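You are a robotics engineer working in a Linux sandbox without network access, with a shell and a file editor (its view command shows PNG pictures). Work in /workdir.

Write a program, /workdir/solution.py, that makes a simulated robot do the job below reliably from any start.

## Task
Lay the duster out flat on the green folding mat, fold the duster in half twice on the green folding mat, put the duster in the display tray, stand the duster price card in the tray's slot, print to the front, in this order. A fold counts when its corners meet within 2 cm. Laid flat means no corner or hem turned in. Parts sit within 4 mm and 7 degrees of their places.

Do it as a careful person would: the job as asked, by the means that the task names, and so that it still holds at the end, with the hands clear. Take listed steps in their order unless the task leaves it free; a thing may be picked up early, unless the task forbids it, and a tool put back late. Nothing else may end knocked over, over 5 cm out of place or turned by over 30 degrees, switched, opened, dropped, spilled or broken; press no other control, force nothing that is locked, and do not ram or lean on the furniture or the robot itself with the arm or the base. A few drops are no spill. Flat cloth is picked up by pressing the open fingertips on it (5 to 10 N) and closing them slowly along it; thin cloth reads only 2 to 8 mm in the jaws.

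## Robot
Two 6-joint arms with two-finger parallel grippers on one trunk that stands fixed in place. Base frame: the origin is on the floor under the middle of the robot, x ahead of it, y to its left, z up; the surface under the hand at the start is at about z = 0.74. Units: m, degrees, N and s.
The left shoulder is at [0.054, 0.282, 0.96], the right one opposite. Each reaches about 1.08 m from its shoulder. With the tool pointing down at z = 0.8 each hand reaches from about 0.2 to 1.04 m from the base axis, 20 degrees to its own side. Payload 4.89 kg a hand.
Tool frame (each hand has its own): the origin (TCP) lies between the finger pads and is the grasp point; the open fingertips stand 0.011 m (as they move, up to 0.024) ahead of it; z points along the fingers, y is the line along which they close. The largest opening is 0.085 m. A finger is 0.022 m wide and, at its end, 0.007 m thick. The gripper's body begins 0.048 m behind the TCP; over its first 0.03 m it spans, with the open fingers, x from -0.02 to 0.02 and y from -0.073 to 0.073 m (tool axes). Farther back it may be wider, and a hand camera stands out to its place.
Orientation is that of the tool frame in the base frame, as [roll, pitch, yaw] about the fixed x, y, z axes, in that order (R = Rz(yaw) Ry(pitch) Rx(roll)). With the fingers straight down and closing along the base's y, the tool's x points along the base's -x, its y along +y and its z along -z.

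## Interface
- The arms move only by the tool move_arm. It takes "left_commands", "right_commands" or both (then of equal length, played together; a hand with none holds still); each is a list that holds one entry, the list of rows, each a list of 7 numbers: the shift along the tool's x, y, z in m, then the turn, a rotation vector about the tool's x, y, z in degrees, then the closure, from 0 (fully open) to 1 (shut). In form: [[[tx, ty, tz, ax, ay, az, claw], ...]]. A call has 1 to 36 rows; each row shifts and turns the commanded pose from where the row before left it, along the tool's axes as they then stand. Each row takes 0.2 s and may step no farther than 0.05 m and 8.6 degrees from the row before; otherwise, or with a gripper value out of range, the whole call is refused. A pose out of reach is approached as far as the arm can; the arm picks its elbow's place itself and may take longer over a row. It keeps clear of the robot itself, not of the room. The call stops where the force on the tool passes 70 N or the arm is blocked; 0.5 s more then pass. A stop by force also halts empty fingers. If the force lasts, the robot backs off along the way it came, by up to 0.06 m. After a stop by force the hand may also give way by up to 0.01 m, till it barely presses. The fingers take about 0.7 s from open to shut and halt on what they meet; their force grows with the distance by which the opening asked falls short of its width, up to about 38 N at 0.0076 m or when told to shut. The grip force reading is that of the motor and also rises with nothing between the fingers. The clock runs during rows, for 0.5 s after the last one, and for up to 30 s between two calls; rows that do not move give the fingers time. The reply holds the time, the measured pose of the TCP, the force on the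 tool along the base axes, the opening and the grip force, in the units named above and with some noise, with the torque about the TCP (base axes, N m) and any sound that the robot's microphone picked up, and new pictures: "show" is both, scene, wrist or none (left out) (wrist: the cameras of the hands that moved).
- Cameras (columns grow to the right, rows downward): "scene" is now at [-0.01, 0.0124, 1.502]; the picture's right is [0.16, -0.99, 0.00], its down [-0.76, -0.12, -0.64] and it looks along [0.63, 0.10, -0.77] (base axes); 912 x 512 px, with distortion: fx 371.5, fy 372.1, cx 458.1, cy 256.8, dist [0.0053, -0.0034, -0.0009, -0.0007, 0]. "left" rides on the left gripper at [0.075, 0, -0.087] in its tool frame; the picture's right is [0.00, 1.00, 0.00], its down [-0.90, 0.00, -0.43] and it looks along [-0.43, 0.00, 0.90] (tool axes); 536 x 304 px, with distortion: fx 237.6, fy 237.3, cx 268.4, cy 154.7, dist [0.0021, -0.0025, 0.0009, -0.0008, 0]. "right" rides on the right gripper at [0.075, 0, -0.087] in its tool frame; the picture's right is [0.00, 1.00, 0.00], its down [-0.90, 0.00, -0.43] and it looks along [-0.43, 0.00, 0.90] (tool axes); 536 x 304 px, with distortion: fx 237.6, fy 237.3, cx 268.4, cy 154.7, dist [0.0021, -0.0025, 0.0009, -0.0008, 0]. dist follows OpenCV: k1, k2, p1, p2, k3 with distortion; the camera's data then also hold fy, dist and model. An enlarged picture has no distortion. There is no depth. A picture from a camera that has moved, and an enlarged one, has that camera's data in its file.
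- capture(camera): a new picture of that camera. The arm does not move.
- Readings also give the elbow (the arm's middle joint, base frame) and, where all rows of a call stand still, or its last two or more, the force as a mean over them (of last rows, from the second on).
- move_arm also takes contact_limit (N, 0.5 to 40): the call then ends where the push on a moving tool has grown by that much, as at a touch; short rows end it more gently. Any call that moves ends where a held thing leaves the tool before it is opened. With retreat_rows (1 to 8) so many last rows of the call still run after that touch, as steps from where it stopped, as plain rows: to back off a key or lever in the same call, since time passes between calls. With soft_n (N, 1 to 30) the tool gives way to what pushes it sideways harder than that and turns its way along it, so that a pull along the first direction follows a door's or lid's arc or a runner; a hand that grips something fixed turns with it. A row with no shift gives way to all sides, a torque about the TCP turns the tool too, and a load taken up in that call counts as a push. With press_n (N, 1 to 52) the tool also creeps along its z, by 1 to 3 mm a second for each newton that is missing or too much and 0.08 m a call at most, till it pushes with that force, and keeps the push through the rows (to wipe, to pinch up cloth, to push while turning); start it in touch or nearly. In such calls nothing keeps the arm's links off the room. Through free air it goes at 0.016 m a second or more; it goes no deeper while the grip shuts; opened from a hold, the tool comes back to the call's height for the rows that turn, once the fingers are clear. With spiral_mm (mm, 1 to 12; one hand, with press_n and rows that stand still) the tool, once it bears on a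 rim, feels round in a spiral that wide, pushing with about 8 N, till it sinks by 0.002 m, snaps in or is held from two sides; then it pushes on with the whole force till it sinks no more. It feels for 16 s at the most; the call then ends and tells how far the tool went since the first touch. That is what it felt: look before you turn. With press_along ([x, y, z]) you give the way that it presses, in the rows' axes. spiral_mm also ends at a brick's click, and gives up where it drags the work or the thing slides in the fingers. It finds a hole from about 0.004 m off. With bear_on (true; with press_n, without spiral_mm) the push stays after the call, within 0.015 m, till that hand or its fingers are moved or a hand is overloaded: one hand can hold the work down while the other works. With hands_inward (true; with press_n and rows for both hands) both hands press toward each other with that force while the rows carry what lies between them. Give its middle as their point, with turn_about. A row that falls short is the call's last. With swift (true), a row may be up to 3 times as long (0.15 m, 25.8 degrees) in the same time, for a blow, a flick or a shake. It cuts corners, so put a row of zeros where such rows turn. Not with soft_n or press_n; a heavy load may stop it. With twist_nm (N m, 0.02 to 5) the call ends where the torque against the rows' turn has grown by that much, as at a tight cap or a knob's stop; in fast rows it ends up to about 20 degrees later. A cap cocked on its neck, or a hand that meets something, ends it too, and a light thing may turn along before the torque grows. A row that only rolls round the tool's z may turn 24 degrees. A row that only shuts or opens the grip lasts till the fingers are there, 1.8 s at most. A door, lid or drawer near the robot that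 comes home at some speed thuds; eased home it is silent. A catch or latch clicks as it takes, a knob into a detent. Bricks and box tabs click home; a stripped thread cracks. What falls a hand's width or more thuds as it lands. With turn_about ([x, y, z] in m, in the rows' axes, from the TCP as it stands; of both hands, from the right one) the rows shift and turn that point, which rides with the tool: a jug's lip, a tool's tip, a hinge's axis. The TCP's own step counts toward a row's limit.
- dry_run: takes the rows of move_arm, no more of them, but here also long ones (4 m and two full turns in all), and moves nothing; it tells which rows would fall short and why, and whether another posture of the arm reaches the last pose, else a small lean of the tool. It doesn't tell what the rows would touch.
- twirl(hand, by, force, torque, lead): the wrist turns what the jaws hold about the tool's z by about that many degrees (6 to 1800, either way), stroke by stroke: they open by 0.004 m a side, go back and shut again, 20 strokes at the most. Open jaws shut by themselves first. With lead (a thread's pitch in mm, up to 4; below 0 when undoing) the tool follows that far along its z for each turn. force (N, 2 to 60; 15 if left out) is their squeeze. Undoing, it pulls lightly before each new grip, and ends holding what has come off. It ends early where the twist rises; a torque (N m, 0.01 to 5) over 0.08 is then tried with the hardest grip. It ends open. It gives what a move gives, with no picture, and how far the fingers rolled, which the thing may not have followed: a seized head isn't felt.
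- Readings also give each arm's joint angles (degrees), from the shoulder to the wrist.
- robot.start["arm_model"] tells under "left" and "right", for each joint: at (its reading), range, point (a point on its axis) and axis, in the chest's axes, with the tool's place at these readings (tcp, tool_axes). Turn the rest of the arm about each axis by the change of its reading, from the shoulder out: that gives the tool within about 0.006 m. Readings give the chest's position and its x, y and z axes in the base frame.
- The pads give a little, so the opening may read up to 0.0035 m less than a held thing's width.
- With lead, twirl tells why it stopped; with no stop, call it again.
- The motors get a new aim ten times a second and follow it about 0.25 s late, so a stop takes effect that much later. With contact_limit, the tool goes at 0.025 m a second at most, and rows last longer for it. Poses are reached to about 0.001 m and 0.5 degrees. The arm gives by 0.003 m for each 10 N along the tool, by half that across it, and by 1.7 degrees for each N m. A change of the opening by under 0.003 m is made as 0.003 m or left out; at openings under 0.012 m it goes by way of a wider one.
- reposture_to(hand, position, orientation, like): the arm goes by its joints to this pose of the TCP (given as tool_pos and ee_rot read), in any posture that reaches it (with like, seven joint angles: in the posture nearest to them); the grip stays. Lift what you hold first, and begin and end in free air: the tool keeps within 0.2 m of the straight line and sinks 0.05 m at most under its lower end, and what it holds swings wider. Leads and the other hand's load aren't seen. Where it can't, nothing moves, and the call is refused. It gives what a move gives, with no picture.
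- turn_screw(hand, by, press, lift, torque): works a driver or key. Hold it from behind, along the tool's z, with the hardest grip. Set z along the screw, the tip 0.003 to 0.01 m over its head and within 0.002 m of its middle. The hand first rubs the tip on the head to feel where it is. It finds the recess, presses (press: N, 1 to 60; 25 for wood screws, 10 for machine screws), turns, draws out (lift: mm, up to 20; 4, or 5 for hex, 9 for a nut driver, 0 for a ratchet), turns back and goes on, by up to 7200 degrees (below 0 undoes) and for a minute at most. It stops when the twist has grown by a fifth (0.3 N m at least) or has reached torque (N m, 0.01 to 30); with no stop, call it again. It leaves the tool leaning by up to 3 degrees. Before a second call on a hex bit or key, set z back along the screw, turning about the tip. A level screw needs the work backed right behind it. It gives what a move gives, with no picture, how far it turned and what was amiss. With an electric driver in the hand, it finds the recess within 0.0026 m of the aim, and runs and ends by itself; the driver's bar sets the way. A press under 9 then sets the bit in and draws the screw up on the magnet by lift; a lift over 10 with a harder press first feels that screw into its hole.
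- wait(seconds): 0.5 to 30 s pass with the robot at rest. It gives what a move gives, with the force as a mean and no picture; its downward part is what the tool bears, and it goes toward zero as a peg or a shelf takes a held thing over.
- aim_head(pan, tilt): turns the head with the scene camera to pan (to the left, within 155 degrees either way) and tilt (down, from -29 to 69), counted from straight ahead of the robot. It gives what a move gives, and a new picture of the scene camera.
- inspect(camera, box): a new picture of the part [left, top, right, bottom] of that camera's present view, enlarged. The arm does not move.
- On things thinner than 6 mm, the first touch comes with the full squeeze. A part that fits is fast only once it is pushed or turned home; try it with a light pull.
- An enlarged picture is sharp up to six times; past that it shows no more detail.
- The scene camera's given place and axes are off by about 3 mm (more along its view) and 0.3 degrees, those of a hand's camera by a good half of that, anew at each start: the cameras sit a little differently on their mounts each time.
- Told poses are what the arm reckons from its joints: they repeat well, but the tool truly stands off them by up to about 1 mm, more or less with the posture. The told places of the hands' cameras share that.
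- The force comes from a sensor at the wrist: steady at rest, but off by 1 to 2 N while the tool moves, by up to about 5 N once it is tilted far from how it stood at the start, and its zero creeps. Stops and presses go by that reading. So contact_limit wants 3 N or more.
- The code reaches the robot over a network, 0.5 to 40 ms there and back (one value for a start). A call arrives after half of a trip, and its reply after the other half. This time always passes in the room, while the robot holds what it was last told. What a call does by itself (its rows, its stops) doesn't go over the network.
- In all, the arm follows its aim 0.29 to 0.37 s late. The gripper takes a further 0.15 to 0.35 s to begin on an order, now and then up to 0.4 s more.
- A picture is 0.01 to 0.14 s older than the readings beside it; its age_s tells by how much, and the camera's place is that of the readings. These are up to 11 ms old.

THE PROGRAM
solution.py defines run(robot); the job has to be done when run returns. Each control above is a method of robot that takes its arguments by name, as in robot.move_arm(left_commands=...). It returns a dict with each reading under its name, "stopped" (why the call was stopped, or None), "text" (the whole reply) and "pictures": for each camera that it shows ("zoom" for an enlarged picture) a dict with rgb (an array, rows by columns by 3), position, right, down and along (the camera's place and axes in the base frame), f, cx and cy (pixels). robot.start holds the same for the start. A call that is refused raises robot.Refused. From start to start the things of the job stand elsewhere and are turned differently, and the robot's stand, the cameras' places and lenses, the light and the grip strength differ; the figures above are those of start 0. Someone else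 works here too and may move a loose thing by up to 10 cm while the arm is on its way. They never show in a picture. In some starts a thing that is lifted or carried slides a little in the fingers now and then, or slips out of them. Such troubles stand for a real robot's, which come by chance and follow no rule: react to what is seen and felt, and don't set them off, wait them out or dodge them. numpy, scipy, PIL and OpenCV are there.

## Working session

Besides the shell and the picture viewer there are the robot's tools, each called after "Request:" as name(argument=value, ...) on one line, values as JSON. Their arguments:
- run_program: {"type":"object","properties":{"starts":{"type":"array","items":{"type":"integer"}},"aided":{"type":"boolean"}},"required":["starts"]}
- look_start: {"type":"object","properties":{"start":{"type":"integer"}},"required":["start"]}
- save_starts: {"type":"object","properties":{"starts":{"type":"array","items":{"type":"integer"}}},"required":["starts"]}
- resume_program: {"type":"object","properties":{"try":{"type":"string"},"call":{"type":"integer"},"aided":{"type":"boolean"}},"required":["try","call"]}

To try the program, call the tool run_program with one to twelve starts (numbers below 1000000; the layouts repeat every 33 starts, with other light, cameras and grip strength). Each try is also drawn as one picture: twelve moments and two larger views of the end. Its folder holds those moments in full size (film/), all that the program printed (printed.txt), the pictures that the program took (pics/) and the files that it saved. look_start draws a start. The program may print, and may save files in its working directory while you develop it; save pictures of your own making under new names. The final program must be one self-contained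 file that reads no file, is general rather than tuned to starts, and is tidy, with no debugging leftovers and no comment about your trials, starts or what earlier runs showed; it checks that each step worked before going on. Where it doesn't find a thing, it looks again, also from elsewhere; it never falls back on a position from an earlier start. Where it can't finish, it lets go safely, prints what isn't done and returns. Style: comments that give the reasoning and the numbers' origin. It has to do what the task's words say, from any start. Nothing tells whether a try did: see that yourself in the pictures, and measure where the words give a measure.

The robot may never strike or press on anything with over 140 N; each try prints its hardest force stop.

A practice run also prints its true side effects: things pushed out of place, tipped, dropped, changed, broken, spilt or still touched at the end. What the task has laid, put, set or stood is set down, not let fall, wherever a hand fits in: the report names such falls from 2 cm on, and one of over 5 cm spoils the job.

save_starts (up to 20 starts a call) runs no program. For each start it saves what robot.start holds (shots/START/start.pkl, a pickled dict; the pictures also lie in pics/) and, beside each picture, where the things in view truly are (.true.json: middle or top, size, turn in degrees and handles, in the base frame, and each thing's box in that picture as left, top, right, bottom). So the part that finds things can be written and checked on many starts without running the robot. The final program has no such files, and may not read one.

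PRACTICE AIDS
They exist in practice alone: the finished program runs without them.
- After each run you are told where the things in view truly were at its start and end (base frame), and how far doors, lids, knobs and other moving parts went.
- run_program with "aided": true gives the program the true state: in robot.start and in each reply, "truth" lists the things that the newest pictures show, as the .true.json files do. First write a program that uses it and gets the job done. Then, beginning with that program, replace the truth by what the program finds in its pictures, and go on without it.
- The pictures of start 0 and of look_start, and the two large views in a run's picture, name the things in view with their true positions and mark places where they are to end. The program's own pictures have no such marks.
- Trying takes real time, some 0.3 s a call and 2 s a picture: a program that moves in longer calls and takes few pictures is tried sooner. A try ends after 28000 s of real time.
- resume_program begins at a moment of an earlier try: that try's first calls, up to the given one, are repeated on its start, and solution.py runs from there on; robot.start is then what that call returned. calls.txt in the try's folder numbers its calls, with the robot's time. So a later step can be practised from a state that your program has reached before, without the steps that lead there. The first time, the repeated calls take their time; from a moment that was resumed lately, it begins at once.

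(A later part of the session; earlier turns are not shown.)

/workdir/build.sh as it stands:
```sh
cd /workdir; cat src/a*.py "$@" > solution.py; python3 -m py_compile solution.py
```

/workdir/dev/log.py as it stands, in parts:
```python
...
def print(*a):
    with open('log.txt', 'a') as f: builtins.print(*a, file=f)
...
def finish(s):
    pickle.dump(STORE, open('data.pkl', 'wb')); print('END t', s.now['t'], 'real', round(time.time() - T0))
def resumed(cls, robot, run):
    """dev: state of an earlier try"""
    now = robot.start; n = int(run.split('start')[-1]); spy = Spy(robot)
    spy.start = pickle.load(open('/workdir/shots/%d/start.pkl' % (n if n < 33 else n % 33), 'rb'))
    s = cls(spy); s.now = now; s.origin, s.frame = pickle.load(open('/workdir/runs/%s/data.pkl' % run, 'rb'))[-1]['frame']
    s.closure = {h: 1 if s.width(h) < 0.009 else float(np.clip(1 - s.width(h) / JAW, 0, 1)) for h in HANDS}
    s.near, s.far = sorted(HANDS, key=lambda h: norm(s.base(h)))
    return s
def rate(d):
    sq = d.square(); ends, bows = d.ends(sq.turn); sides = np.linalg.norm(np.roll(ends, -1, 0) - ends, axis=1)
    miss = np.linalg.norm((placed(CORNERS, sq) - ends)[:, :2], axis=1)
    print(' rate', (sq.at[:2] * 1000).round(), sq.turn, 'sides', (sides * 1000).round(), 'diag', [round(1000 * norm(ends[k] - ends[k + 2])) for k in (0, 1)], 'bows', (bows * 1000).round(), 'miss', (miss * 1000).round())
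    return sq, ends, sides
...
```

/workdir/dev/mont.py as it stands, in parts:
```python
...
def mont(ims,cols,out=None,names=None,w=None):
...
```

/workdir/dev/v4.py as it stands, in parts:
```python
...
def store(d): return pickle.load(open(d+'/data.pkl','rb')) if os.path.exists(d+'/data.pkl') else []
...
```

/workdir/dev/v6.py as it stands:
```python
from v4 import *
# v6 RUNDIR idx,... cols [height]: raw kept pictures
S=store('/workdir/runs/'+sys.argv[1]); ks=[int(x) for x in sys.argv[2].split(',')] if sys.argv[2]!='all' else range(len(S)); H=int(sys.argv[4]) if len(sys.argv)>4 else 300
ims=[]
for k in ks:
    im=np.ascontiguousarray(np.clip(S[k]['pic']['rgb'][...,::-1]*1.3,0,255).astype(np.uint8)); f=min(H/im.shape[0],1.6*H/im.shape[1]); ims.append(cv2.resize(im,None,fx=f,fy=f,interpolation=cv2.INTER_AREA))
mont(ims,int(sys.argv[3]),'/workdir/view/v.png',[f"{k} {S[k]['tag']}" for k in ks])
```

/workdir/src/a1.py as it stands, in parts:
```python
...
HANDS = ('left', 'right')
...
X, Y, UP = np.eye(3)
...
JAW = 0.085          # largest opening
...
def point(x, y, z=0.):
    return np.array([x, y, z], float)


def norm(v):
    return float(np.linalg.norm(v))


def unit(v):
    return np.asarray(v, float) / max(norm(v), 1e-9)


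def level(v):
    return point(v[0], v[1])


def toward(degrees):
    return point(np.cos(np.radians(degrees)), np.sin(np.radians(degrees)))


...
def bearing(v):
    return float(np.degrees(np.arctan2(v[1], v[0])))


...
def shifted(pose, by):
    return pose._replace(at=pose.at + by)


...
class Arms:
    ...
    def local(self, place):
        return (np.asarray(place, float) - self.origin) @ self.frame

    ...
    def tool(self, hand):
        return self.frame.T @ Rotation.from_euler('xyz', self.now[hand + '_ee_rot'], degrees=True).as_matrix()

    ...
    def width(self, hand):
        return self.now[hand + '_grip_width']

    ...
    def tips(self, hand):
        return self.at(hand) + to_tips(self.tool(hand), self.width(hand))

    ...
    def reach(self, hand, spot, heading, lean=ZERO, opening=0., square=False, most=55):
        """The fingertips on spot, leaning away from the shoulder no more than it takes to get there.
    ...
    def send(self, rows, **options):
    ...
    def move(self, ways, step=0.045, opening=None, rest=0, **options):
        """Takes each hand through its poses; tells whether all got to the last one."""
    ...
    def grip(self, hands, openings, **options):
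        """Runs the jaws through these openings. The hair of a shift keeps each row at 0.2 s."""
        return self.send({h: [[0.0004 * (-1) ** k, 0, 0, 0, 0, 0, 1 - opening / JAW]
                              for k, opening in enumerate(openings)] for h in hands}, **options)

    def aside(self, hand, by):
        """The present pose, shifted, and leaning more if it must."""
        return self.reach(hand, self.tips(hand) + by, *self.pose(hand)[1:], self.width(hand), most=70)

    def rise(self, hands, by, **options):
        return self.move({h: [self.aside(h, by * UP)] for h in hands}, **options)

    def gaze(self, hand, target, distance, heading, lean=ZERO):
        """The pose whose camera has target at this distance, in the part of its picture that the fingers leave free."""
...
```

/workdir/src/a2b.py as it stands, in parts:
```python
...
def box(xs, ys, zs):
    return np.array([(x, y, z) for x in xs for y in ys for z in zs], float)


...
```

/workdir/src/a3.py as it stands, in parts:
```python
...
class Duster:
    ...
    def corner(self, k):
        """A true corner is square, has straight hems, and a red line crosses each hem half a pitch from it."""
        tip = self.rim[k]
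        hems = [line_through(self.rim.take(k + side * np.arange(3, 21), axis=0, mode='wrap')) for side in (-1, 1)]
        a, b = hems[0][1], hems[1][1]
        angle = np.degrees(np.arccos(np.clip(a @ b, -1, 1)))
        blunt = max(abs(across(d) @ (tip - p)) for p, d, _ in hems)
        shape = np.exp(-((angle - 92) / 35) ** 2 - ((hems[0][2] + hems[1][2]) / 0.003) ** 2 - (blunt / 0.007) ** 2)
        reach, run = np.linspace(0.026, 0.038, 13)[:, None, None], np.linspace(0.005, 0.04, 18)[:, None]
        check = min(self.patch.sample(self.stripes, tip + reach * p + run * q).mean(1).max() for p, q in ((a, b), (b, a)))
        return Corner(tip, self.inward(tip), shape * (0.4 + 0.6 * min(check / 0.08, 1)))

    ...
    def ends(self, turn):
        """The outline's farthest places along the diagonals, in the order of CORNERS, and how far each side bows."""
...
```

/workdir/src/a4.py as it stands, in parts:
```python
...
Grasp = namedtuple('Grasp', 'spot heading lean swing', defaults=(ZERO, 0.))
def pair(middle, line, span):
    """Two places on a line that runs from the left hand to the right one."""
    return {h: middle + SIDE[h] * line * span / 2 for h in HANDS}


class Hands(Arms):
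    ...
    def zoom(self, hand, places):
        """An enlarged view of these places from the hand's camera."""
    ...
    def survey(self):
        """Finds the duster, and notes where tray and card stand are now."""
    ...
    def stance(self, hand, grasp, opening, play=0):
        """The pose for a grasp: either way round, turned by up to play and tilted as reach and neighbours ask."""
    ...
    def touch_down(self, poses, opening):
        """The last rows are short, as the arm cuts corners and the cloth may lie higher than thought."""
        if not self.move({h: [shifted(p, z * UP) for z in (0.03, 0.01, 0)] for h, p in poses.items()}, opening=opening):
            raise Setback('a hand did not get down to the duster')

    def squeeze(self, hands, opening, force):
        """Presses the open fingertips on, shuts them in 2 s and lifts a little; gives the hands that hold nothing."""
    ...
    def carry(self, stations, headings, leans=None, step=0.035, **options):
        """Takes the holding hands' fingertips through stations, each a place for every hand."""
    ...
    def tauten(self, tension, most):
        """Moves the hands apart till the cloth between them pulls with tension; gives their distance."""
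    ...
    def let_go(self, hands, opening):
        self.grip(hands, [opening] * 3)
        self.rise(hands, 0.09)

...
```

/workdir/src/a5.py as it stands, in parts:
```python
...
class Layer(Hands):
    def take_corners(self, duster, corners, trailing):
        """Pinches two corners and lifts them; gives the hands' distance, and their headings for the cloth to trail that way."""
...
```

Request:
resume_program(try="032_start17", call=47, aided=true)

```text
start 17: the program ran to its end; ended at 156 s after 31 calls; force stops 0; side effects: du duster is still touched; picture: runs/035_start17/film.png
truly, at the start (base frame, m): duster middle [0.803, 0.225, 0.759], its own corners [[0.787, 0.333, 0.743], [0.704, 0.221, 0.754], [0.734, 0.103, 0.743], [0.91, 0.236, 0.743]], 40% lying open; green folding mat top [0.741, 0.242, 0.742], turned -135.0 degrees; tray top [0.462, 0.04, 0.744], turned -135.0 degrees; duster price card middle [0.702, -0.145, 0.782], turned -170.0 degrees; display tray middle [0.466, 0.036, 0.765], turned -135.0 degrees; card stand middle [0.702, -0.146, 0.752], turned -170.0 degrees; travel bottle middle [0.858, 0.528, 0.793], turned -163.0 degrees; price ticket middle [0.946, 0.483, 0.808], turned -135.0 degrees; travel bottle middle [0.9, 0.592, 0.793], turned -150.0 degrees; price ticket middle [1.007, 0.543, 0.808], turned -135.0 degrees; travel bottle middle [0.964, 0.634, 0.793], turned -95.0 degrees
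truly, at the end (base frame, m): duster middle [0.751, 0.254, 0.941], its own corners [[0.827, 0.353, 1.079], [0.625, 0.161, 1.094], [0.649, 0.147, 0.776], [0.841, 0.34, 0.808]], 13% lying open; green folding mat top [0.741, 0.242, 0.742], turned -135.0 degrees; tray top [0.462, 0.04, 0.744], turned -135.0 degrees; duster price card middle [0.702, -0.145, 0.782], turned -170.0 degrees; price ticket middle [0.946, 0.483, 0.808], turned -135.0 degrees; travel bottle middle [0.858, 0.528, 0.793], turned -163.0 degrees; price ticket middle [1.007, 0.543, 0.808], turned -135.0 degrees; travel bottle middle [0.9, 0.592, 0.793], turned -150.0 degrees; display tray middle [0.466, 0.036, 0.765], turned -135.0 degrees; travel bottle middle [0.964, 0.634, 0.793], turned -95.0 degrees; price ticket middle [1.067, 0.604, 0.809], turned -135.0 degrees
```

```bash
cd /workdir; grep -v "offset\|stance" runs/035_start17/log.txt | cut -c1-220; cd dev; python3 v6.py 035_start17 6,7,8,9,10 5 240
```

```text
SURVEY 3 call 4 t 111.0 area 0.993 open 1.0 top 0.012 [-155 -163   12] [ 155 -161    1] [150 158   5] [-140  126    1] [289 311 319 292]
 rate [-7. -5.] 1.0 sides [313. 319. 294. 311.] diag [447, 427] bows [ 4.  2.  4. 20.] miss [ 2.  4.  2. 22.]
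 squeeze [0.0023, 0.0016]
 taut 0.5 0.284:0.6 0.293:1.1 0.297:3.0 0.296:1.8
  TRUE hang [-135  -16  337] [144 -23 352] [137  -4  35] [-138   -8   73] [279 318 277 264] [406, 397]
  TRUE hang [-135  -16  337] [144 -23 352] [137  -4  35] [-138   -8   73] [279 318 277 264] [406, 397]
None 147.4 [0.0023, 0.0016]
  TRUE v5 [-134  -17  337] [144 -24 351] [137   0  34] [-134  -10   73] [279 318 274 264] [407, 394]
None 149.9 [0.0023, 0.0016]
  TRUE v12 [-134  -16  337] [144 -23 352] [139  62  47] [-110  -10   71] [278 317 261 267] [406, 379]
None 152.5 [0.0023, 0.0016]
  TRUE v12f [-135  -16  337] [144 -23 352] [137  20  37] [-134   -1   69] [279 318 274 268] [407, 397]
None 155.3 [0.0023, 0.0016]
  TRUE z10 [-135  -16  337] [144 -23 352] [137   4  34] [-136    3   66] [279 319 274 272] [407, 401]
END t 155.3 real 197
```

View /workdir/view/v.png

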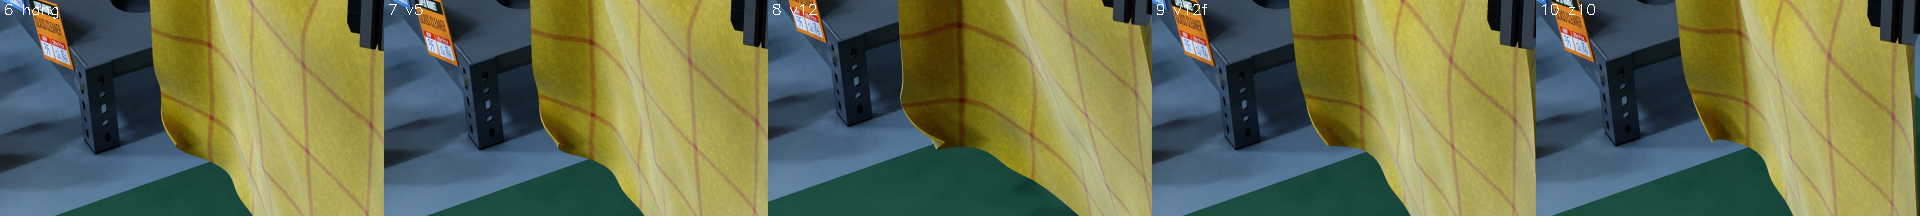

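```bash
cd /workdir/dev; python3 v4.py 032 0,1,-1 3 26,30 0.0009; grep SURVEY ../runs/032_start26/log.txt ../runs/032_start30/log.txt | cut -d: -f2 | cut -c1-200
```

```text
SURVEY 4 call 5 t 3.3 area 0.349 open 0.37 top 0.062 [-24  -4   1] [123  25   1] [156  87   1] [-68 151   1] [161 150  70 233]
SURVEY 9 call 21 t 36.9 area 0.774 open 0.82 top 0.027 [-123 -165    1] [ 153 -138    1] [147 138  11] [-128  137    1] [302 277 276 275]
SURVEY 12 call 29 t 50.1 area 0.845 open 0.87 top 0.023 [ -82 -168    1] [ 198 -139    1] [193 132   1] [-121  140    1] [310 281 271 313]
SURVEY 17 call 44 t 82.4 area 0.737 open 0.78 top 0.02 [-134 -196  -59] [ 142 -211  -67] [149  25   1] [-164   39    1] [244 276 246 313]
SURVEY 20 call 52 t 98.5 area 0.93 open 0.95 top 0.02 [-121 -148    1] [ 157 -149    1] [154 165   1] [-155  163    1] [313 278 314 309]
SURVEY 4 call 5 t 3.5 area 0.351 open 0.36 top 0.06 [-17 -29   1] [ 92 -26   1] [135 119   1] [-14  41  32] [ 77 109 152 170]
SURVEY 9 call 28 t 51.3 area 0.76 open 0.77 top 0.034 [-196  -53    1] [ 103 -149    1] [126 140   1] [-73  92  29] [193 314 289 206]
SURVEY 14 call 48 t 99.9 area 0.709 open 0.74 top 0.037 [-129 -236  -66] [ 130 -207  -69] [119  23   2] [-152   32    1] [278 261 241 271]
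SURVEY 17 call 56 t 116.3 area 0.948 open 0.96 top 0.019 [-159 -160    1] [ 157 -167    1] [132 133   1] [-134  155    1] [316 315 302 267]
```

View /workdir/view/v.png

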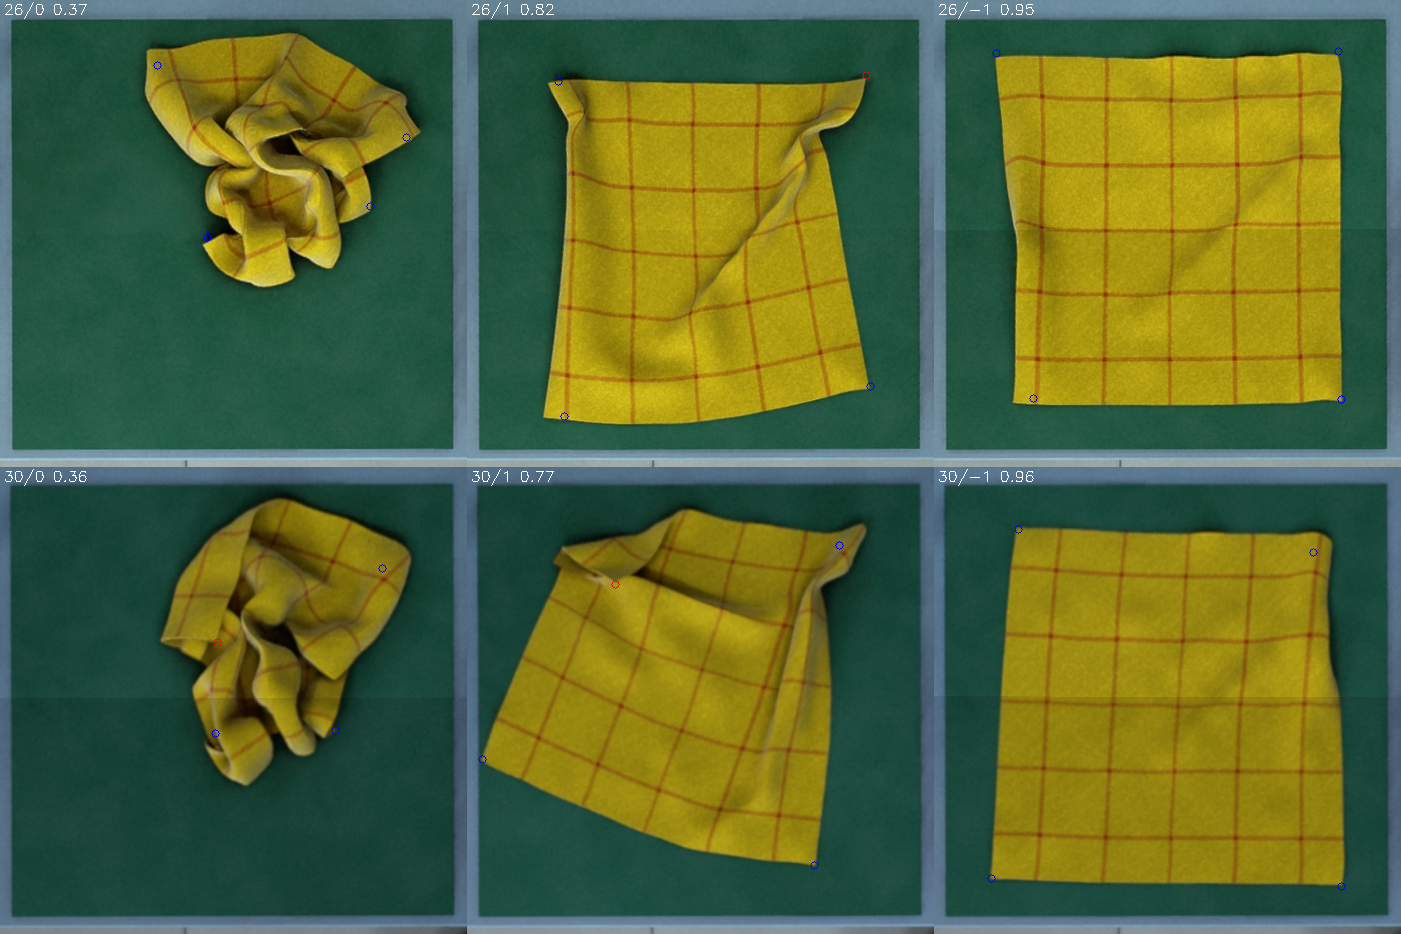

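```bash
cd /workdir; sed -i 's|^CHECK = DUSTER / 5 .*|CHECK = 0.059        # the pitch of its five red lines each way; the outer ones run 0.04 m from the hems|; s|np.linspace(0.026, 0.038, 13)|np.linspace(0.031, 0.043, 13)|; s|a red line crosses each hem half a pitch from it|a red line meets each hem some 0.04 m from it|' src/a3.py; cat > dev/c5.py <<'E'
RUN = '032_start17'
def peek(s, tag):
    s.robot.inspect(camera='scene', box=[380, 150, 560, 300]); o = s.local(TRUTH['duster']['own_corners'])
    print(tag, (o[3] * 1000).round(), 'tips', (s.tips('left') * 1000).round(), 'sides', round(1000 * norm(o[3] - o[0])), round(1000 * norm(o[3] - o[2])), s.width('left'))
def closeup(s, c, tag):
    s.move({'left': [s.gaze('left', c, 0.2, 135)]}, opening=JAW, rest=1); s.zoom('left', c + box((-0.05, 0.05), (-0.05, 0.05), (0,))); STORE[-1]['tag'] = tag; peek(s, tag)
def run(robot):
    s = resumed(Layer, robot, RUN)
    try:
        c = point(-0.163, 0.149); inw = unit(point(1, -1)); h = 'left'
        closeup(s, c + 0.02 * inw, 'before')
        p = s.stance(h, Grasp(c + 0.075 * inw + 0.002 * UP, bearing(inw)), 0.05)
        s.move({h: [shifted(p, 0.06 * UP)]}, opening=0.05); s.touch_down({h: p}, 0.05); s.squeeze([h], 0.05, 7); peek(s, 'pinched')
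        for k in range(6):
            s.rise([h], 0.007, rest=4); peek(s, 'lift')
        s.move({h: [s.aside(h, 0.03 * inw + (0.004 - s.tips(h)[2]) * UP)]}, step=0.01); peek(s, 'down'); s.let_go([h], 0.05)
        closeup(s, c + 0.05 * inw, 'after')
    except Exception as e:
        print('FAIL', traceback.format_exc()[-600:])
    finish(s)
E
sh build.sh dev/log.py dev/c5.py
```

```text
(no output)
```

Request:
resume_program(try="032_start17", call=47, aided=true)

```text
start 17: the program ran to its end; ended at 139 s after 28 calls; force stops 0; side effects: none; picture: runs/036_start17/film.png
truly, at the start (base frame, m): duster middle [0.803, 0.225, 0.759], its own corners [[0.787, 0.333, 0.743], [0.704, 0.221, 0.754], [0.734, 0.103, 0.743], [0.91, 0.236, 0.743]], 40% lying open; green folding mat top [0.741, 0.242, 0.742], turned -135.0 degrees; tray top [0.462, 0.04, 0.744], turned -135.0 degrees; duster price card middle [0.702, -0.145, 0.782], turned -170.0 degrees; display tray middle [0.466, 0.036, 0.765], turned -135.0 degrees; card stand middle [0.702, -0.146, 0.752], turned -170.0 degrees; travel bottle middle [0.858, 0.528, 0.793], turned -163.0 degrees; price ticket middle [0.946, 0.483, 0.808], turned -135.0 degrees; travel bottle middle [0.9, 0.592, 0.793], turned -150.0 degrees; price ticket middle [1.007, 0.543, 0.808], turned -135.0 degrees; travel bottle middle [0.964, 0.634, 0.793], turned -95.0 degrees
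truly, at the end (base frame, m): duster middle [0.743, 0.254, 0.743], its own corners [[0.741, 0.47, 0.754], [0.52, 0.25, 0.743], [0.751, 0.031, 0.745], [0.927, 0.256, 0.743]], 98% lying open; green folding mat top [0.741, 0.242, 0.742], turned -135.0 degrees; tray top [0.462, 0.04, 0.744], turned -135.0 degrees; duster price card middle [0.702, -0.145, 0.782], turned -170.0 degrees; travel bottle middle [0.858, 0.528, 0.793], turned -163.0 degrees; price ticket middle [1.067, 0.604, 0.809], turned -135.0 degrees; display tray middle [0.466, 0.036, 0.765], turned -135.0 degrees; counter rack middle [1.137, 0.595, 0.79], turned -135.0 degrees; card stand middle [0.702, -0.146, 0.752], turned -170.0 degrees; counter rack leaflet middle [1.352, 0.381, 0.873], turned -135.0 degrees
```

```bash
cd /workdir; grep -v "offset\|stance" runs/036_start17/log.txt | cut -c1-220; cd dev; python3 v6.py 036_start17 all 5 400
```

```text
before [-140.  126.    1.] tips [-159.  143.   93.] sides 289 292 0.0848
  MOVE stopped in row 1 (left hand): the held thing left the tool; the commanded pose is now the 
 squeeze [0.0]
pinched [-137.  123.    1.] tips [-110.   97.   18.] sides 284 286 0.0
lift [-137.  123.    1.] tips [-110.   96.   25.] sides 284 286 0.0
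lift [-137.  123.    1.] tips [-110.   96.   32.] sides 284 286 0.0
lift [-137.  123.    1.] tips [-110.   96.   39.] sides 284 286 0.0
lift [-137.  123.    1.] tips [-110.   96.   45.] sides 284 286 0.0
lift [-137.  123.    1.] tips [-110.   96.   52.] sides 284 286 0.0
lift [-137.  123.    1.] tips [-110.   96.   59.] sides 284 286 0.0
down [-137.  123.    1.] tips [-89.  75.   5.] sides 284 286 0.0
after [-137.  123.    1.] tips [-142.  127.   94.] sides 284 286 0.0852
END t 139.1 real 92
```

View /workdir/view/v.png

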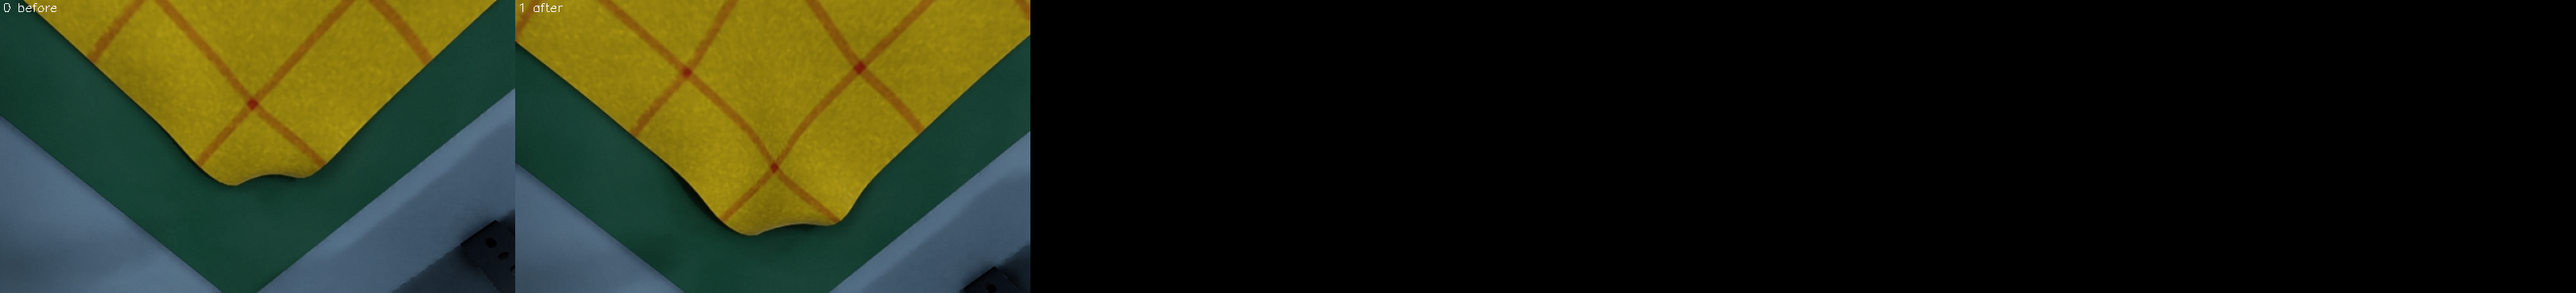

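```bash
cd /workdir; cat > dev/c5.py <<'E'
RUN = '032_start17'
def peek(s, tag):
    s.robot.inspect(camera='scene', box=[380, 150, 560, 300]); o = s.local(TRUTH['duster']['own_corners'])
    print(tag, (o[3] * 1000).round(), 'tips', (s.tips('left') * 1000).round(), 'sides', round(1000 * norm(o[3] - o[0])), round(1000 * norm(o[3] - o[2])), s.width('left'))
    return level(o[3])
def closeup(s, c, tag):
    s.move({'left': [s.gaze('left', c, 0.2, 135)]}, opening=JAW, rest=1); s.zoom('left', c + box((-0.045, 0.045), (-0.045, 0.045), (0,))); STORE[-1]['tag'] = tag; return peek(s, tag)
def rub(s, h, spot, ways, force, heading=135):
    p = s.reach(h, spot + 0.003 * UP, heading); s.move({h: [shifted(p, 0.06 * UP)]}, opening=0); s.touch_down({h: p}, 0)
    rows = [[0.0002, 0, 0, 0, 0, 0, 1]] * 5
    for way in ways:
        n = int(norm(way) / 0.005) + 1; rows += [[*(way @ s.tool(h) / n), 0, 0, 0, 1]] * n + [[0.0002, 0, 0, 0, 0, 0, 1]] * 2
    s.send({h: rows}, press_n=force); s.rise([h], 0.04)
def run(robot):
    s = resumed(Layer, robot, RUN)
    try:
        inw = unit(point(1, -1)); h = 'left'; v = peek(s, 'start')
        rub(s, h, v + 0.04 * inw, [-0.025 * inw], 4); v2 = closeup(s, v, 'pushed')
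        rub(s, h, v + 0.022 * inw, [0.045 * inw], 4); v = closeup(s, v, 'pulled')
        rub(s, h, v + 0.01 * inw, [-0.02 * inw], 4); v = closeup(s, v, 'back')
        p = s.stance(h, Grasp(v + 0.045 * inw + 0.002 * UP, bearing(inw) + 90), 0.06)
        s.move({h: [shifted(p, 0.06 * UP)]}, opening=0.06); s.touch_down({h: p}, 0.06); s.squeeze([h], 0.06, 7); peek(s, 'pinched')
        for k in range(5):
            s.rise([h], 0.008, rest=4); peek(s, 'lift')
        s.move({h: [s.aside(h, 0.04 * inw + (0.004 - s.tips(h)[2]) * UP)]}, step=0.01); peek(s, 'down'); s.let_go([h], 0.05)
        closeup(s, v + 0.03 * inw, 'after')
    except Exception as e:
        print('FAIL', traceback.format_exc()[-600:])
    finish(s)
E
sh build.sh dev/log.py dev/c5.py
```

```text
(no output)
```

Request:
resume_program(try="032_start17", call=47, aided=true)

```text
start 17: the program ran to its end; ended at 169 s after 44 calls; force stops 0; side effects: none; picture: runs/037_start17/film.png
truly, at the start (base frame, m): duster middle [0.803, 0.225, 0.759], its own corners [[0.787, 0.333, 0.743], [0.704, 0.221, 0.754], [0.734, 0.103, 0.743], [0.91, 0.236, 0.743]], 40% lying open; green folding mat top [0.741, 0.242, 0.742], turned -135.0 degrees; tray top [0.462, 0.04, 0.744], turned -135.0 degrees; duster price card middle [0.702, -0.145, 0.782], turned -170.0 degrees; display tray middle [0.466, 0.036, 0.765], turned -135.0 degrees; card stand middle [0.702, -0.146, 0.752], turned -170.0 degrees; travel bottle middle [0.858, 0.528, 0.793], turned -163.0 degrees; price ticket middle [0.946, 0.483, 0.808], turned -135.0 degrees; travel bottle middle [0.9, 0.592, 0.793], turned -150.0 degrees; price ticket middle [1.007, 0.543, 0.808], turned -135.0 degrees; travel bottle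 middle [0.964, 0.634, 0.793], turned -95.0 degrees
truly, at the end (base frame, m): duster middle [0.764, 0.253, 0.747], its own corners [[0.779, 0.463, 0.753], [0.556, 0.254, 0.743], [0.783, 0.036, 0.746], [0.863, 0.243, 0.743]], 81% lying open; green folding mat top [0.741, 0.242, 0.742], turned -135.0 degrees; tray top [0.462, 0.04, 0.744], turned -135.0 degrees; duster price card middle [0.702, -0.145, 0.782], turned -170.0 degrees; travel bottle middle [0.858, 0.528, 0.793], turned -163.0 degrees; display tray middle [0.466, 0.036, 0.765], turned -135.0 degrees; counter rack middle [1.137, 0.595, 0.79], turned -135.0 degrees; card stand middle [0.702, -0.146, 0.752], turned -170.0 degrees
```

```bash
cd /workdir; grep -v "offset\|stance" runs/037_start17/log.txt | cut -c1-220; cd dev; python3 v6.py 037_start17 all 4 250
```

```text
start [-140.  126.    1.] tips [  1. -78. 457.] sides 289 292 0.0852
pushed [-141.  127.    1.] tips [-152.  137.   95.] sides 277 286 0.0852
pulled [-117.  103.    1.] tips [-152.  137.   94.] sides 256 266 0.0852
back [-132.  118.    1.] tips [-130.  116.   95.] sides 269 278 0.0852
 squeeze [0.0036]
pinched [-112.  104.    1.] tips [-100.   86.   10.] sides 242 253 0.0036
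lift [-112.  102.    1.] tips [-100.   86.   18.] sides 240 253 0.0036
lift [-107.   96.    1.] tips [-100.   86.   26.] sides 237 249 0.0036
lift [-100.   93.    1.] tips [-101.   87.   34.] sides 238 240 0.0036
lift [-88.  88.  11.] tips [-101.   87.   42.] sides 236 229 0.0036
lift [-88.  88.  18.] tips [-101.   86.   50.] sides 235 227 0.0036
down [-81.  86.   1.] tips [-72.  58.   5.] sides 235 221 0.0036
after [-83.  87.   1.] tips [-124.  111.   93.] sides 236 222 0.0848
END t 169.2 real 244
```

View /workdir/view/v.png

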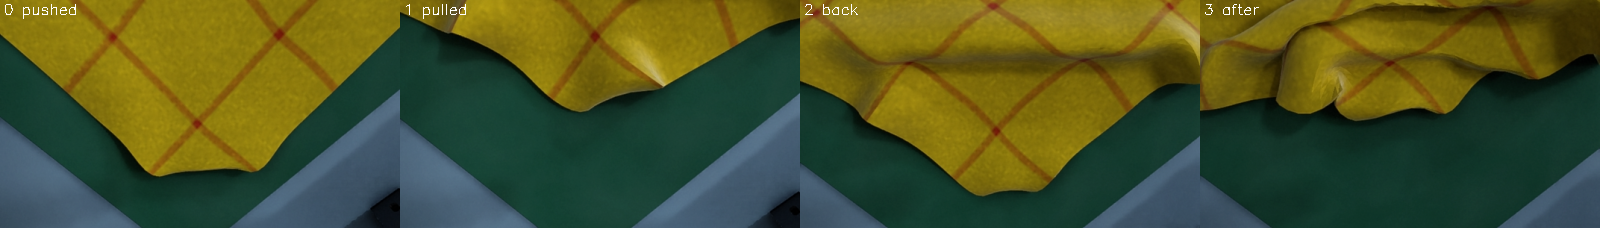

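```bash
cd /workdir/dev; python3 - <<'E'
from v4 import *
S=store('/workdir/runs/035_start17'); ims=[]
for k in (6,7,8,9,10):
    im=np.clip(S[k]['pic']['rgb'][...,::-1]*1.6,0,255).astype(np.uint8); h,w=im.shape[:2]; print(im.shape)
    c=im[int(h*.35):int(h*.95),int(w*.3):int(w*.68)]; ims.append(np.ascontiguousarray(cv2.resize(c,(360,320),interpolation=cv2.INTER_CUBIC)))
mont(ims,5,'/workdir/view/v.png',list('67890'))
E
```

```text
(514, 912, 3)
(514, 912, 3)
(514, 912, 3)
(514, 912, 3)
(514, 912, 3)
```

View /workdir/view/v.png

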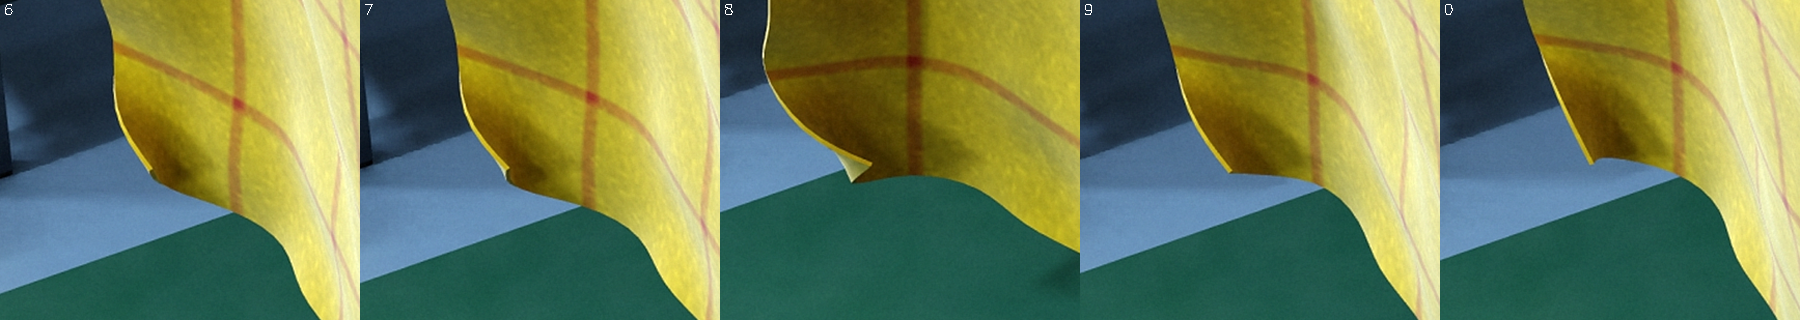

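```bash
cd /workdir; python3 - <<'E'
s=open('dev/c5.py').read()
head=s[:s.index('def run(robot):')]
open('dev/c5h.py','w').write(head+'''def run(robot):
    s = resumed(Layer, robot, RUN)
    try: go(s)
    except Exception as e: print('FAIL', traceback.format_exc()[-600:])
    finish(s)
''')
E
cat > dev/c5.py <<'E'
def go(s):
    inw = unit(point(1, -1)); h = 'left'; v = peek(s, 'start'); c = v - 0.032 * inw
    p = s.stance(h, Grasp(c + 0.04 * inw + 0.002 * UP, bearing(inw)), 0.075)
    s.move({h: [shifted(p, 0.06 * UP)]}, opening=0.075); s.touch_down({h: p}, 0.075); s.squeeze([h], 0.075, 6); peek(s, 'pinched')
    s.rise([h], 0.02, rest=2); peek(s, 'lift')
    s.move({'right': [s.gaze('right', s.tips(h), 0.33, 160, toward(160) * 55)]}, rest=1); s.zoom('right', s.tips(h) + box((-0.04, 0.04), (-0.05, 0.05), (-0.04, 0.02)))
    t = s.tips(h)
    for x, z in ((0.005, 0.015), (0.015, 0.006), (0.03, 0.003), (0.045, 0.002)):
        s.move({h: [s.aside(h, level(t) + x * inw + z * UP - s.tips(h))]}, step=0.01); peek(s, 'down')
    s.zoom('right', s.tips(h) + box((-0.04, 0.04), (-0.05, 0.05), (-0.01, 0.03)))
    s.let_go([h], 0.05); s.move({'right': [s.aside('right', 0.15 * X + 0.1 * UP)]}); v = closeup(s, v + 0.03 * inw, 'after')
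E
sh build.sh dev/log.py dev/c5h.py dev/c5.py
```

```text
(no output)
```

Request:
resume_program(try="032_start17", call=47, aided=true)

```text
start 17: the program ran to its end; ended at 142 s after 25 calls; force stops 0; side effects: none; picture: runs/038_start17/film.png
truly, at the start (base frame, m): duster middle [0.803, 0.225, 0.759], its own corners [[0.787, 0.333, 0.743], [0.704, 0.221, 0.754], [0.734, 0.103, 0.743], [0.91, 0.236, 0.743]], 40% lying open; green folding mat top [0.741, 0.242, 0.742], turned -135.0 degrees; tray top [0.462, 0.04, 0.744], turned -135.0 degrees; duster price card middle [0.702, -0.145, 0.782], turned -170.0 degrees; display tray middle [0.466, 0.036, 0.765], turned -135.0 degrees; card stand middle [0.702, -0.146, 0.752], turned -170.0 degrees; travel bottle middle [0.858, 0.528, 0.793], turned -163.0 degrees; price ticket middle [0.946, 0.483, 0.808], turned -135.0 degrees; travel bottle middle [0.9, 0.592, 0.793], turned -150.0 degrees; price ticket middle [1.007, 0.543, 0.808], turned -135.0 degrees; travel bottle middle [0.964, 0.634, 0.793], turned -95.0 degrees
truly, at the end (base frame, m): duster middle [0.75, 0.254, 0.746], its own corners [[0.767, 0.46, 0.749], [0.531, 0.25, 0.743], [0.774, 0.044, 0.745], [0.9, 0.251, 0.755]], 86% lying open; green folding mat top [0.741, 0.242, 0.742], turned -135.0 degrees; tray top [0.462, 0.04, 0.744], turned -135.0 degrees; travel bottle middle [0.858, 0.528, 0.793], turned -163.0 degrees; display tray middle [0.466, 0.036, 0.765], turned -135.0 degrees; card stand middle [0.702, -0.146, 0.752], turned -170.0 degrees; travel bottle middle [0.9, 0.592, 0.793], turned -150.0 degrees; travel bottle middle [0.964, 0.634, 0.793], turned -95.0 degrees; counter rack middle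 [1.137, 0.595, 0.79], turned -135.0 degrees; counter rack leaflet middle [1.352, 0.381, 0.873], turned -135.0 degrees
```

```bash
cd /workdir; cat > dev/c5.py <<'E'
def go(s):
    inw = unit(point(1, -1)); h = 'left'; v = peek(s, 'start'); c = v - 0.032 * inw
    rub(s, h, c + 0.085 * inw, [-0.05 * inw], 3); closeup(s, v, 'pushed')
    rub(s, h, c + 0.05 * inw, [0.07 * inw], 3); closeup(s, v + 0.02 * inw, 'pulled')
E
sh build.sh dev/log.py dev/c5h.py dev/c5.py
```

```text
(no output)
```

Request:
resume_program(try="032_start17", call=47, aided=true)

```text
start 17: the program ran to its end; ended at 130 s after 15 calls; force stops 0; side effects: none; picture: runs/039_start17/film.png
truly, at the start (base frame, m): duster middle [0.803, 0.225, 0.759], its own corners [[0.787, 0.333, 0.743], [0.704, 0.221, 0.754], [0.734, 0.103, 0.743], [0.91, 0.236, 0.743]], 40% lying open; green folding mat top [0.741, 0.242, 0.742], turned -135.0 degrees; tray top [0.462, 0.04, 0.744], turned -135.0 degrees; duster price card middle [0.702, -0.145, 0.782], turned -170.0 degrees; display tray middle [0.466, 0.036, 0.765], turned -135.0 degrees; card stand middle [0.702, -0.146, 0.752], turned -170.0 degrees; travel bottle middle [0.858, 0.528, 0.793], turned -163.0 degrees; price ticket middle [0.946, 0.483, 0.808], turned -135.0 degrees; travel bottle middle [0.9, 0.592, 0.793], turned -150.0 degrees; price ticket middle [1.007, 0.543, 0.808], turned -135.0 degrees; travel bottle middle [0.964, 0.634, 0.793], turned -95.0 degrees
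truly, at the end (base frame, m): duster middle [0.752, 0.254, 0.746], its own corners [[0.761, 0.459, 0.76], [0.539, 0.251, 0.743], [0.766, 0.032, 0.747], [0.893, 0.265, 0.743]], 86% lying open; green folding mat top [0.741, 0.242, 0.742], turned -135.0 degrees; tray top [0.462, 0.04, 0.744], turned -135.0 degrees; duster price card middle [0.702, -0.145, 0.782], turned -170.0 degrees; travel bottle middle [0.858, 0.528, 0.793], turned -163.0 degrees; price ticket middle [1.067, 0.604, 0.809], turned -135.0 degrees; display tray middle [0.466, 0.036, 0.765], turned -135.0 degrees; counter rack middle [1.137, 0.595, 0.79], turned -135.0 degrees; card stand middle [0.702, -0.146, 0.752], turned -170.0 degrees; counter rack leaflet middle [1.352, 0.381, 0.873], turned -135.0 degrees
```

```bash
cd /workdir; cat runs/03[89]_start17/log.txt | cut -c1-220; cd dev; python3 - <<'E'
from v4 import *
ims=[]
for r in ('038','039'):
  for e in store('/workdir/runs/%s_start17'%r):
    im=np.clip(e['pic']['rgb'][...,::-1]*1.3,0,255).astype(np.uint8); ims.append(np.ascontiguousarray(cv2.resize(im,(380,216))))
mont(ims,5,'/workdir/view/v.png',list('0123456789'))
E
```

```text
start [-140.  126.    1.] tips [  1. -78. 457.] sides 289 292 0.0852
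 squeeze [0.0029]
pinched [-153.  134.   16.] tips [-134.  120.   11.] sides 271 277 0.0029
lift [-152.  134.   35.] tips [-134.  120.   31.] sides 271 276 0.0029
down [-148.  130.   20.] tips [-131.  116.   15.] sides 266 272 0.0029
down [-142.  124.   13.] tips [-124.  110.    8.] sides 259 266 0.0029
down [-131.  113.    9.] tips [-113.   99.    3.] sides 250 258 0.0029
down [-122.  102.    9.] tips [-104.   88.    3.] sides 241 251 0.0029
after [-114.  107.   13.] tips [-133.  118.   94.] sides 248 243 0.0848
END t 141.8 real 108
start [-140.  126.    1.] tips [  1. -78. 457.] sides 289 292 0.0852
pushed [-146.  131.    1.] tips [-152.  137.   94.] sides 270 284 0.0852
pulled [-119.   93.    1.] tips [-140.  125.   94.] sides 235 265 0.0852
END t 130.3 real 67
```

View /workdir/view/v.png

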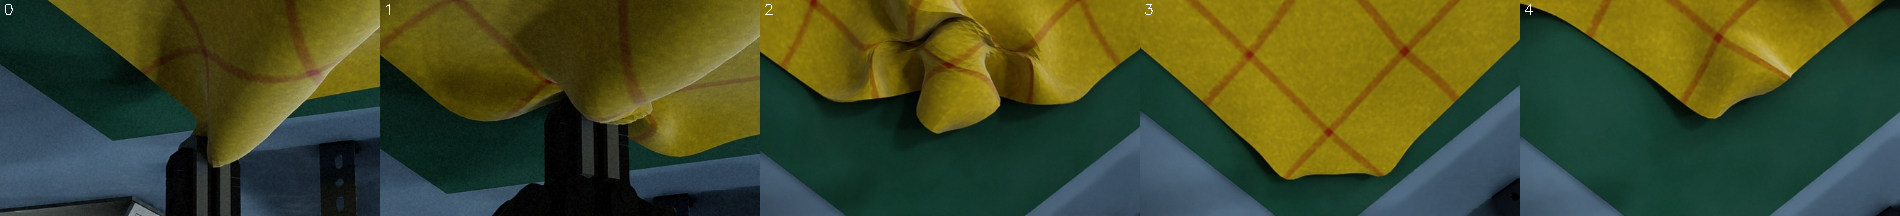

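```bash
cd /workdir; cat > dev/c5.py <<'E'
def go(s):
    inw = unit(point(1, -1)); h = 'left'; v = peek(s, 'start'); c = v - 0.032 * inw
    p = s.stance(h, Grasp(c + 0.047 * inw + 0.002 * UP, bearing(inw)), 0.075)
    s.move({h: [shifted(p, 0.06 * UP)]}, opening=0.075); s.touch_down({h: p}, 0.075)
    s.grip([h], [0.075] * 5 + list(np.linspace(0.075, 0.025, 8)) + [0.025] * 3, press_n=5); peek(s, 'half')
    d = inw @ s.tool(h)
    s.send({h: [[*(d * 0.004), 0, 0, 0, 1 - o / JAW] for o in list(np.linspace(0.025, 0.075, 8)) + [0.075] * 3]}, press_n=5); peek(s, 'opened')
    s.rise([h], 0.05); v = closeup(s, v + 0.03 * inw, 'after')
    rub(s, h, v + 0.014 * inw, [-0.045 * inw], 4); closeup(s, v - 0.02 * inw, 'pulled')
E
sh build.sh dev/log.py dev/c5h.py dev/c5.py
```

```text
(no output)
```

Request:
resume_program(try="032_start17", call=47, aided=true)

```text
start 17: the program ran to its end; ended at 133 s after 18 calls; force stops 0; side effects: none; picture: runs/040_start17/film.png
truly, at the start (base frame, m): duster middle [0.803, 0.225, 0.759], its own corners [[0.787, 0.333, 0.743], [0.704, 0.221, 0.754], [0.734, 0.103, 0.743], [0.91, 0.236, 0.743]], 40% lying open; green folding mat top [0.741, 0.242, 0.742], turned -135.0 degrees; tray top [0.462, 0.04, 0.744], turned -135.0 degrees; duster price card middle [0.702, -0.145, 0.782], turned -170.0 degrees; display tray middle [0.466, 0.036, 0.765], turned -135.0 degrees; card stand middle [0.702, -0.146, 0.752], turned -170.0 degrees; travel bottle middle [0.858, 0.528, 0.793], turned -163.0 degrees; price ticket middle [0.946, 0.483, 0.808], turned -135.0 degrees; travel bottle middle [0.9, 0.592, 0.793], turned -150.0 degrees; price ticket middle [1.007, 0.543, 0.808], turned -135.0 degrees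; travel bottle middle [0.964, 0.634, 0.793], turned -95.0 degrees
truly, at the end (base frame, m): duster middle [0.749, 0.252, 0.743], its own corners [[0.753, 0.467, 0.751], [0.524, 0.251, 0.743], [0.759, 0.036, 0.744], [0.973, 0.244, 0.743]], 99% lying open; green folding mat top [0.741, 0.242, 0.742], turned -135.0 degrees; tray top [0.462, 0.04, 0.744], turned -135.0 degrees; duster price card middle [0.702, -0.145, 0.782], turned -170.0 degrees; price ticket middle [1.007, 0.543, 0.808], turned -135.0 degrees; travel bottle middle [0.858, 0.528, 0.793], turned -163.0 degrees; display tray middle [0.466, 0.036, 0.765], turned -135.0 degrees; counter rack middle [1.137, 0.595, 0.79], turned -135.0 degrees; counter rack leaflet middle [1.352, 0.381, 0.873], turned -135.0 degrees; card stand middle [0.702, -0.146, 0.752], turned -170.0 degrees
```

```bash
cd /workdir; cat > dev/c5.py <<'E'
def go(s):
    d = s.survey(); sq, ends, sides = rate(d)
    span, headings = s.take_corners(d, ends[:2], Y)
    s.carry([pair(point(0, y, z), X, span) for y, z in ((-0.02, 0.24), (-0.06, 0.42))], headings, step=0.04, rest=2)
    span = s.tauten(1.2, 0.32); peek(s, 'hang')
    for tag, v, ks in (('z', 0.1 * UP, (-1, 1) * 3), ('z', 0.1 * UP, (-1, 1) * 3), ('zv', 0.1 * UP + 0.1 * Y, (-1, 1) * 3), ('zv', 0.1 * UP + 0.1 * Y, (-1, 1) * 3), ('v2', 0.1 * Y, (-1, -1, 1, 1) * 3)):
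        t = s.now['t']; s.send({h: [[*(k * v @ s.tool(h)), 0, 0, 0, 1] for k in ks] for h in HANDS}, swift=True); print(s.now['stopped'], round(s.now['t'] - t, 1), [s.width(h) for h in HANDS]); s.robot.wait(seconds=1); peek(s, tag)
    s.carry([pair(point(0, y, z), X, span) for y, z in ((0.11, 0.35), (0.02, 0.25), (-0.08, 0.13), (-0.17, 0.03), (-0.255, 0.005))], headings, step=0.03)
    s.let_go(HANDS, 0.05); d = s.survey(); rate(d); STORE[:] = STORE[-1:]
E
sh build.sh dev/log.py dev/c5h.py dev/c5.py
```

```text
(no output)
```

Request:
resume_program(try="032_start17", call=47, aided=true)

```text
start 17: the program ran to its end; ended at 169 s after 37 calls; force stops 0; side effects: none; picture: runs/041_start17/film.png
truly, at the start (base frame, m): duster middle [0.803, 0.225, 0.759], its own corners [[0.787, 0.333, 0.743], [0.704, 0.221, 0.754], [0.734, 0.103, 0.743], [0.91, 0.236, 0.743]], 40% lying open; green folding mat top [0.741, 0.242, 0.742], turned -135.0 degrees; tray top [0.462, 0.04, 0.744], turned -135.0 degrees; duster price card middle [0.702, -0.145, 0.782], turned -170.0 degrees; display tray middle [0.466, 0.036, 0.765], turned -135.0 degrees; card stand middle [0.702, -0.146, 0.752], turned -170.0 degrees; travel bottle middle [0.858, 0.528, 0.793], turned -163.0 degrees; price ticket middle [0.946, 0.483, 0.808], turned -135.0 degrees; travel bottle middle [0.9, 0.592, 0.793], turned -150.0 degrees; price ticket middle [1.007, 0.543, 0.808], turned -135.0 degrees; travel bottle middle [0.964, 0.634, 0.793], turned -95.0 degrees
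truly, at the end (base frame, m): duster middle [0.673, 0.325, 0.736], its own corners [[0.685, 0.512, 0.682], [0.485, 0.294, 0.681], [0.672, 0.108, 0.746], [0.872, 0.346, 0.743]], 82% lying open; green folding mat top [0.741, 0.242, 0.742], turned -135.0 degrees; tray top [0.462, 0.04, 0.744], turned -135.0 degrees; duster price card middle [0.702, -0.145, 0.782], turned -170.0 degrees; display tray middle [0.466, 0.036, 0.765], turned -135.0 degrees; card stand middle [0.702, -0.146, 0.752], turned -170.0 degrees
```

```bash
cd /workdir; cat runs/04[01]_start17/log.txt | cut -c1-220; cd dev; cat > v7.py <<'E'
from v4 import *
ims=[]
for r in sys.argv[1:]:
  for e in store('/workdir/runs/'+r):
    im=np.clip(e['pic']['rgb'][...,::-1]*1.3,0,255).astype(np.uint8); ims.append(np.ascontiguousarray(cv2.resize(im,(380,216))))
mont(ims,min(5,len(ims)),'/workdir/view/v.png',[str(k) for k in range(len(ims))])
E
python3 v7.py 040_start17 041_start17
```

```text
start [-140.  126.    1.] tips [  1. -78. 457.] sides 289 292 0.0852
half [-158.  129.    9.] tips [-130.  115.    2.] sides 281 294 0.0252
opened [-137.  136.    1.] tips [-100.   85.    2.] sides 288 274 0.076
after [-137.  136.    1.] tips [-132.  118.   94.] sides 288 274 0.0852
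pulled [-161.  164.    1.] tips [-160.  156.   93.] sides 313 298 0.0852
END t 133.0 real 58
SURVEY 3 call 4 t 111.0 area 0.993 open 1.0 top 0.012 [-155 -163   12] [ 155 -161    1] [150 158   5] [-140  126    1] [289 311 319 292]
 rate [-6. -5.] 1.0 sides [315. 317. 294. 311.] diag [447, 427] bows [ 4.  2.  4. 20.] miss [ 2.  3.  2. 22.]
 stance ('left', 44, array([0., 0.])) ('right', 136, array([0., 0.]))
  offset [4 2] 0.003
  offset [4 0] 0.001
 squeeze [0.0023, 0.0016]
 taut 0.1 0.287:0.3 0.295:3.3 0.293:1.9
hang [-127.  -31.  175.] tips [-147.  -60.  420.] sides 257 266 0.0023
None 2.0 [0.0023, 0.0016]
z [-128.  -29.  174.] tips [-146.  -60.  422.] sides 258 267 0.0023
None 3.5 [0.0023, 0.0016]
z [-126.  -29.  174.] tips [-147.  -60.  420.] sides 258 266 0.0023
None 4.6 [0.0023, 0.0016]
zv [-112.  -64.  176.] tips [-147.  -60.  421.] sides 257 251 0.0023
None 4.6 [0.0023, 0.0016]
zv [-111.  -69.  178.] tips [-147.  -61.  421.] sides 256 252 0.0023
None 6.9 [0.0023, 0.0016]
v2 [-130.  -61.  177.] tips [-147.  -60.  420.] sides 256 268 0.0023
SURVEY 8 call 37 t 168.3 area 0.786 open 0.82 top 0.018 [-147 -229  -60] [ 149 -216  -61] [148  47   4] [-162   21    1] [257 296 272 311]
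 rate [  -8. -111.] 2.0 sides [293. 259. 303. 247.] diag [394, 387] bows [ 8.  4.  8. 14.] miss [61. 53.  7. 16.]
END t 168.3 real 226
```

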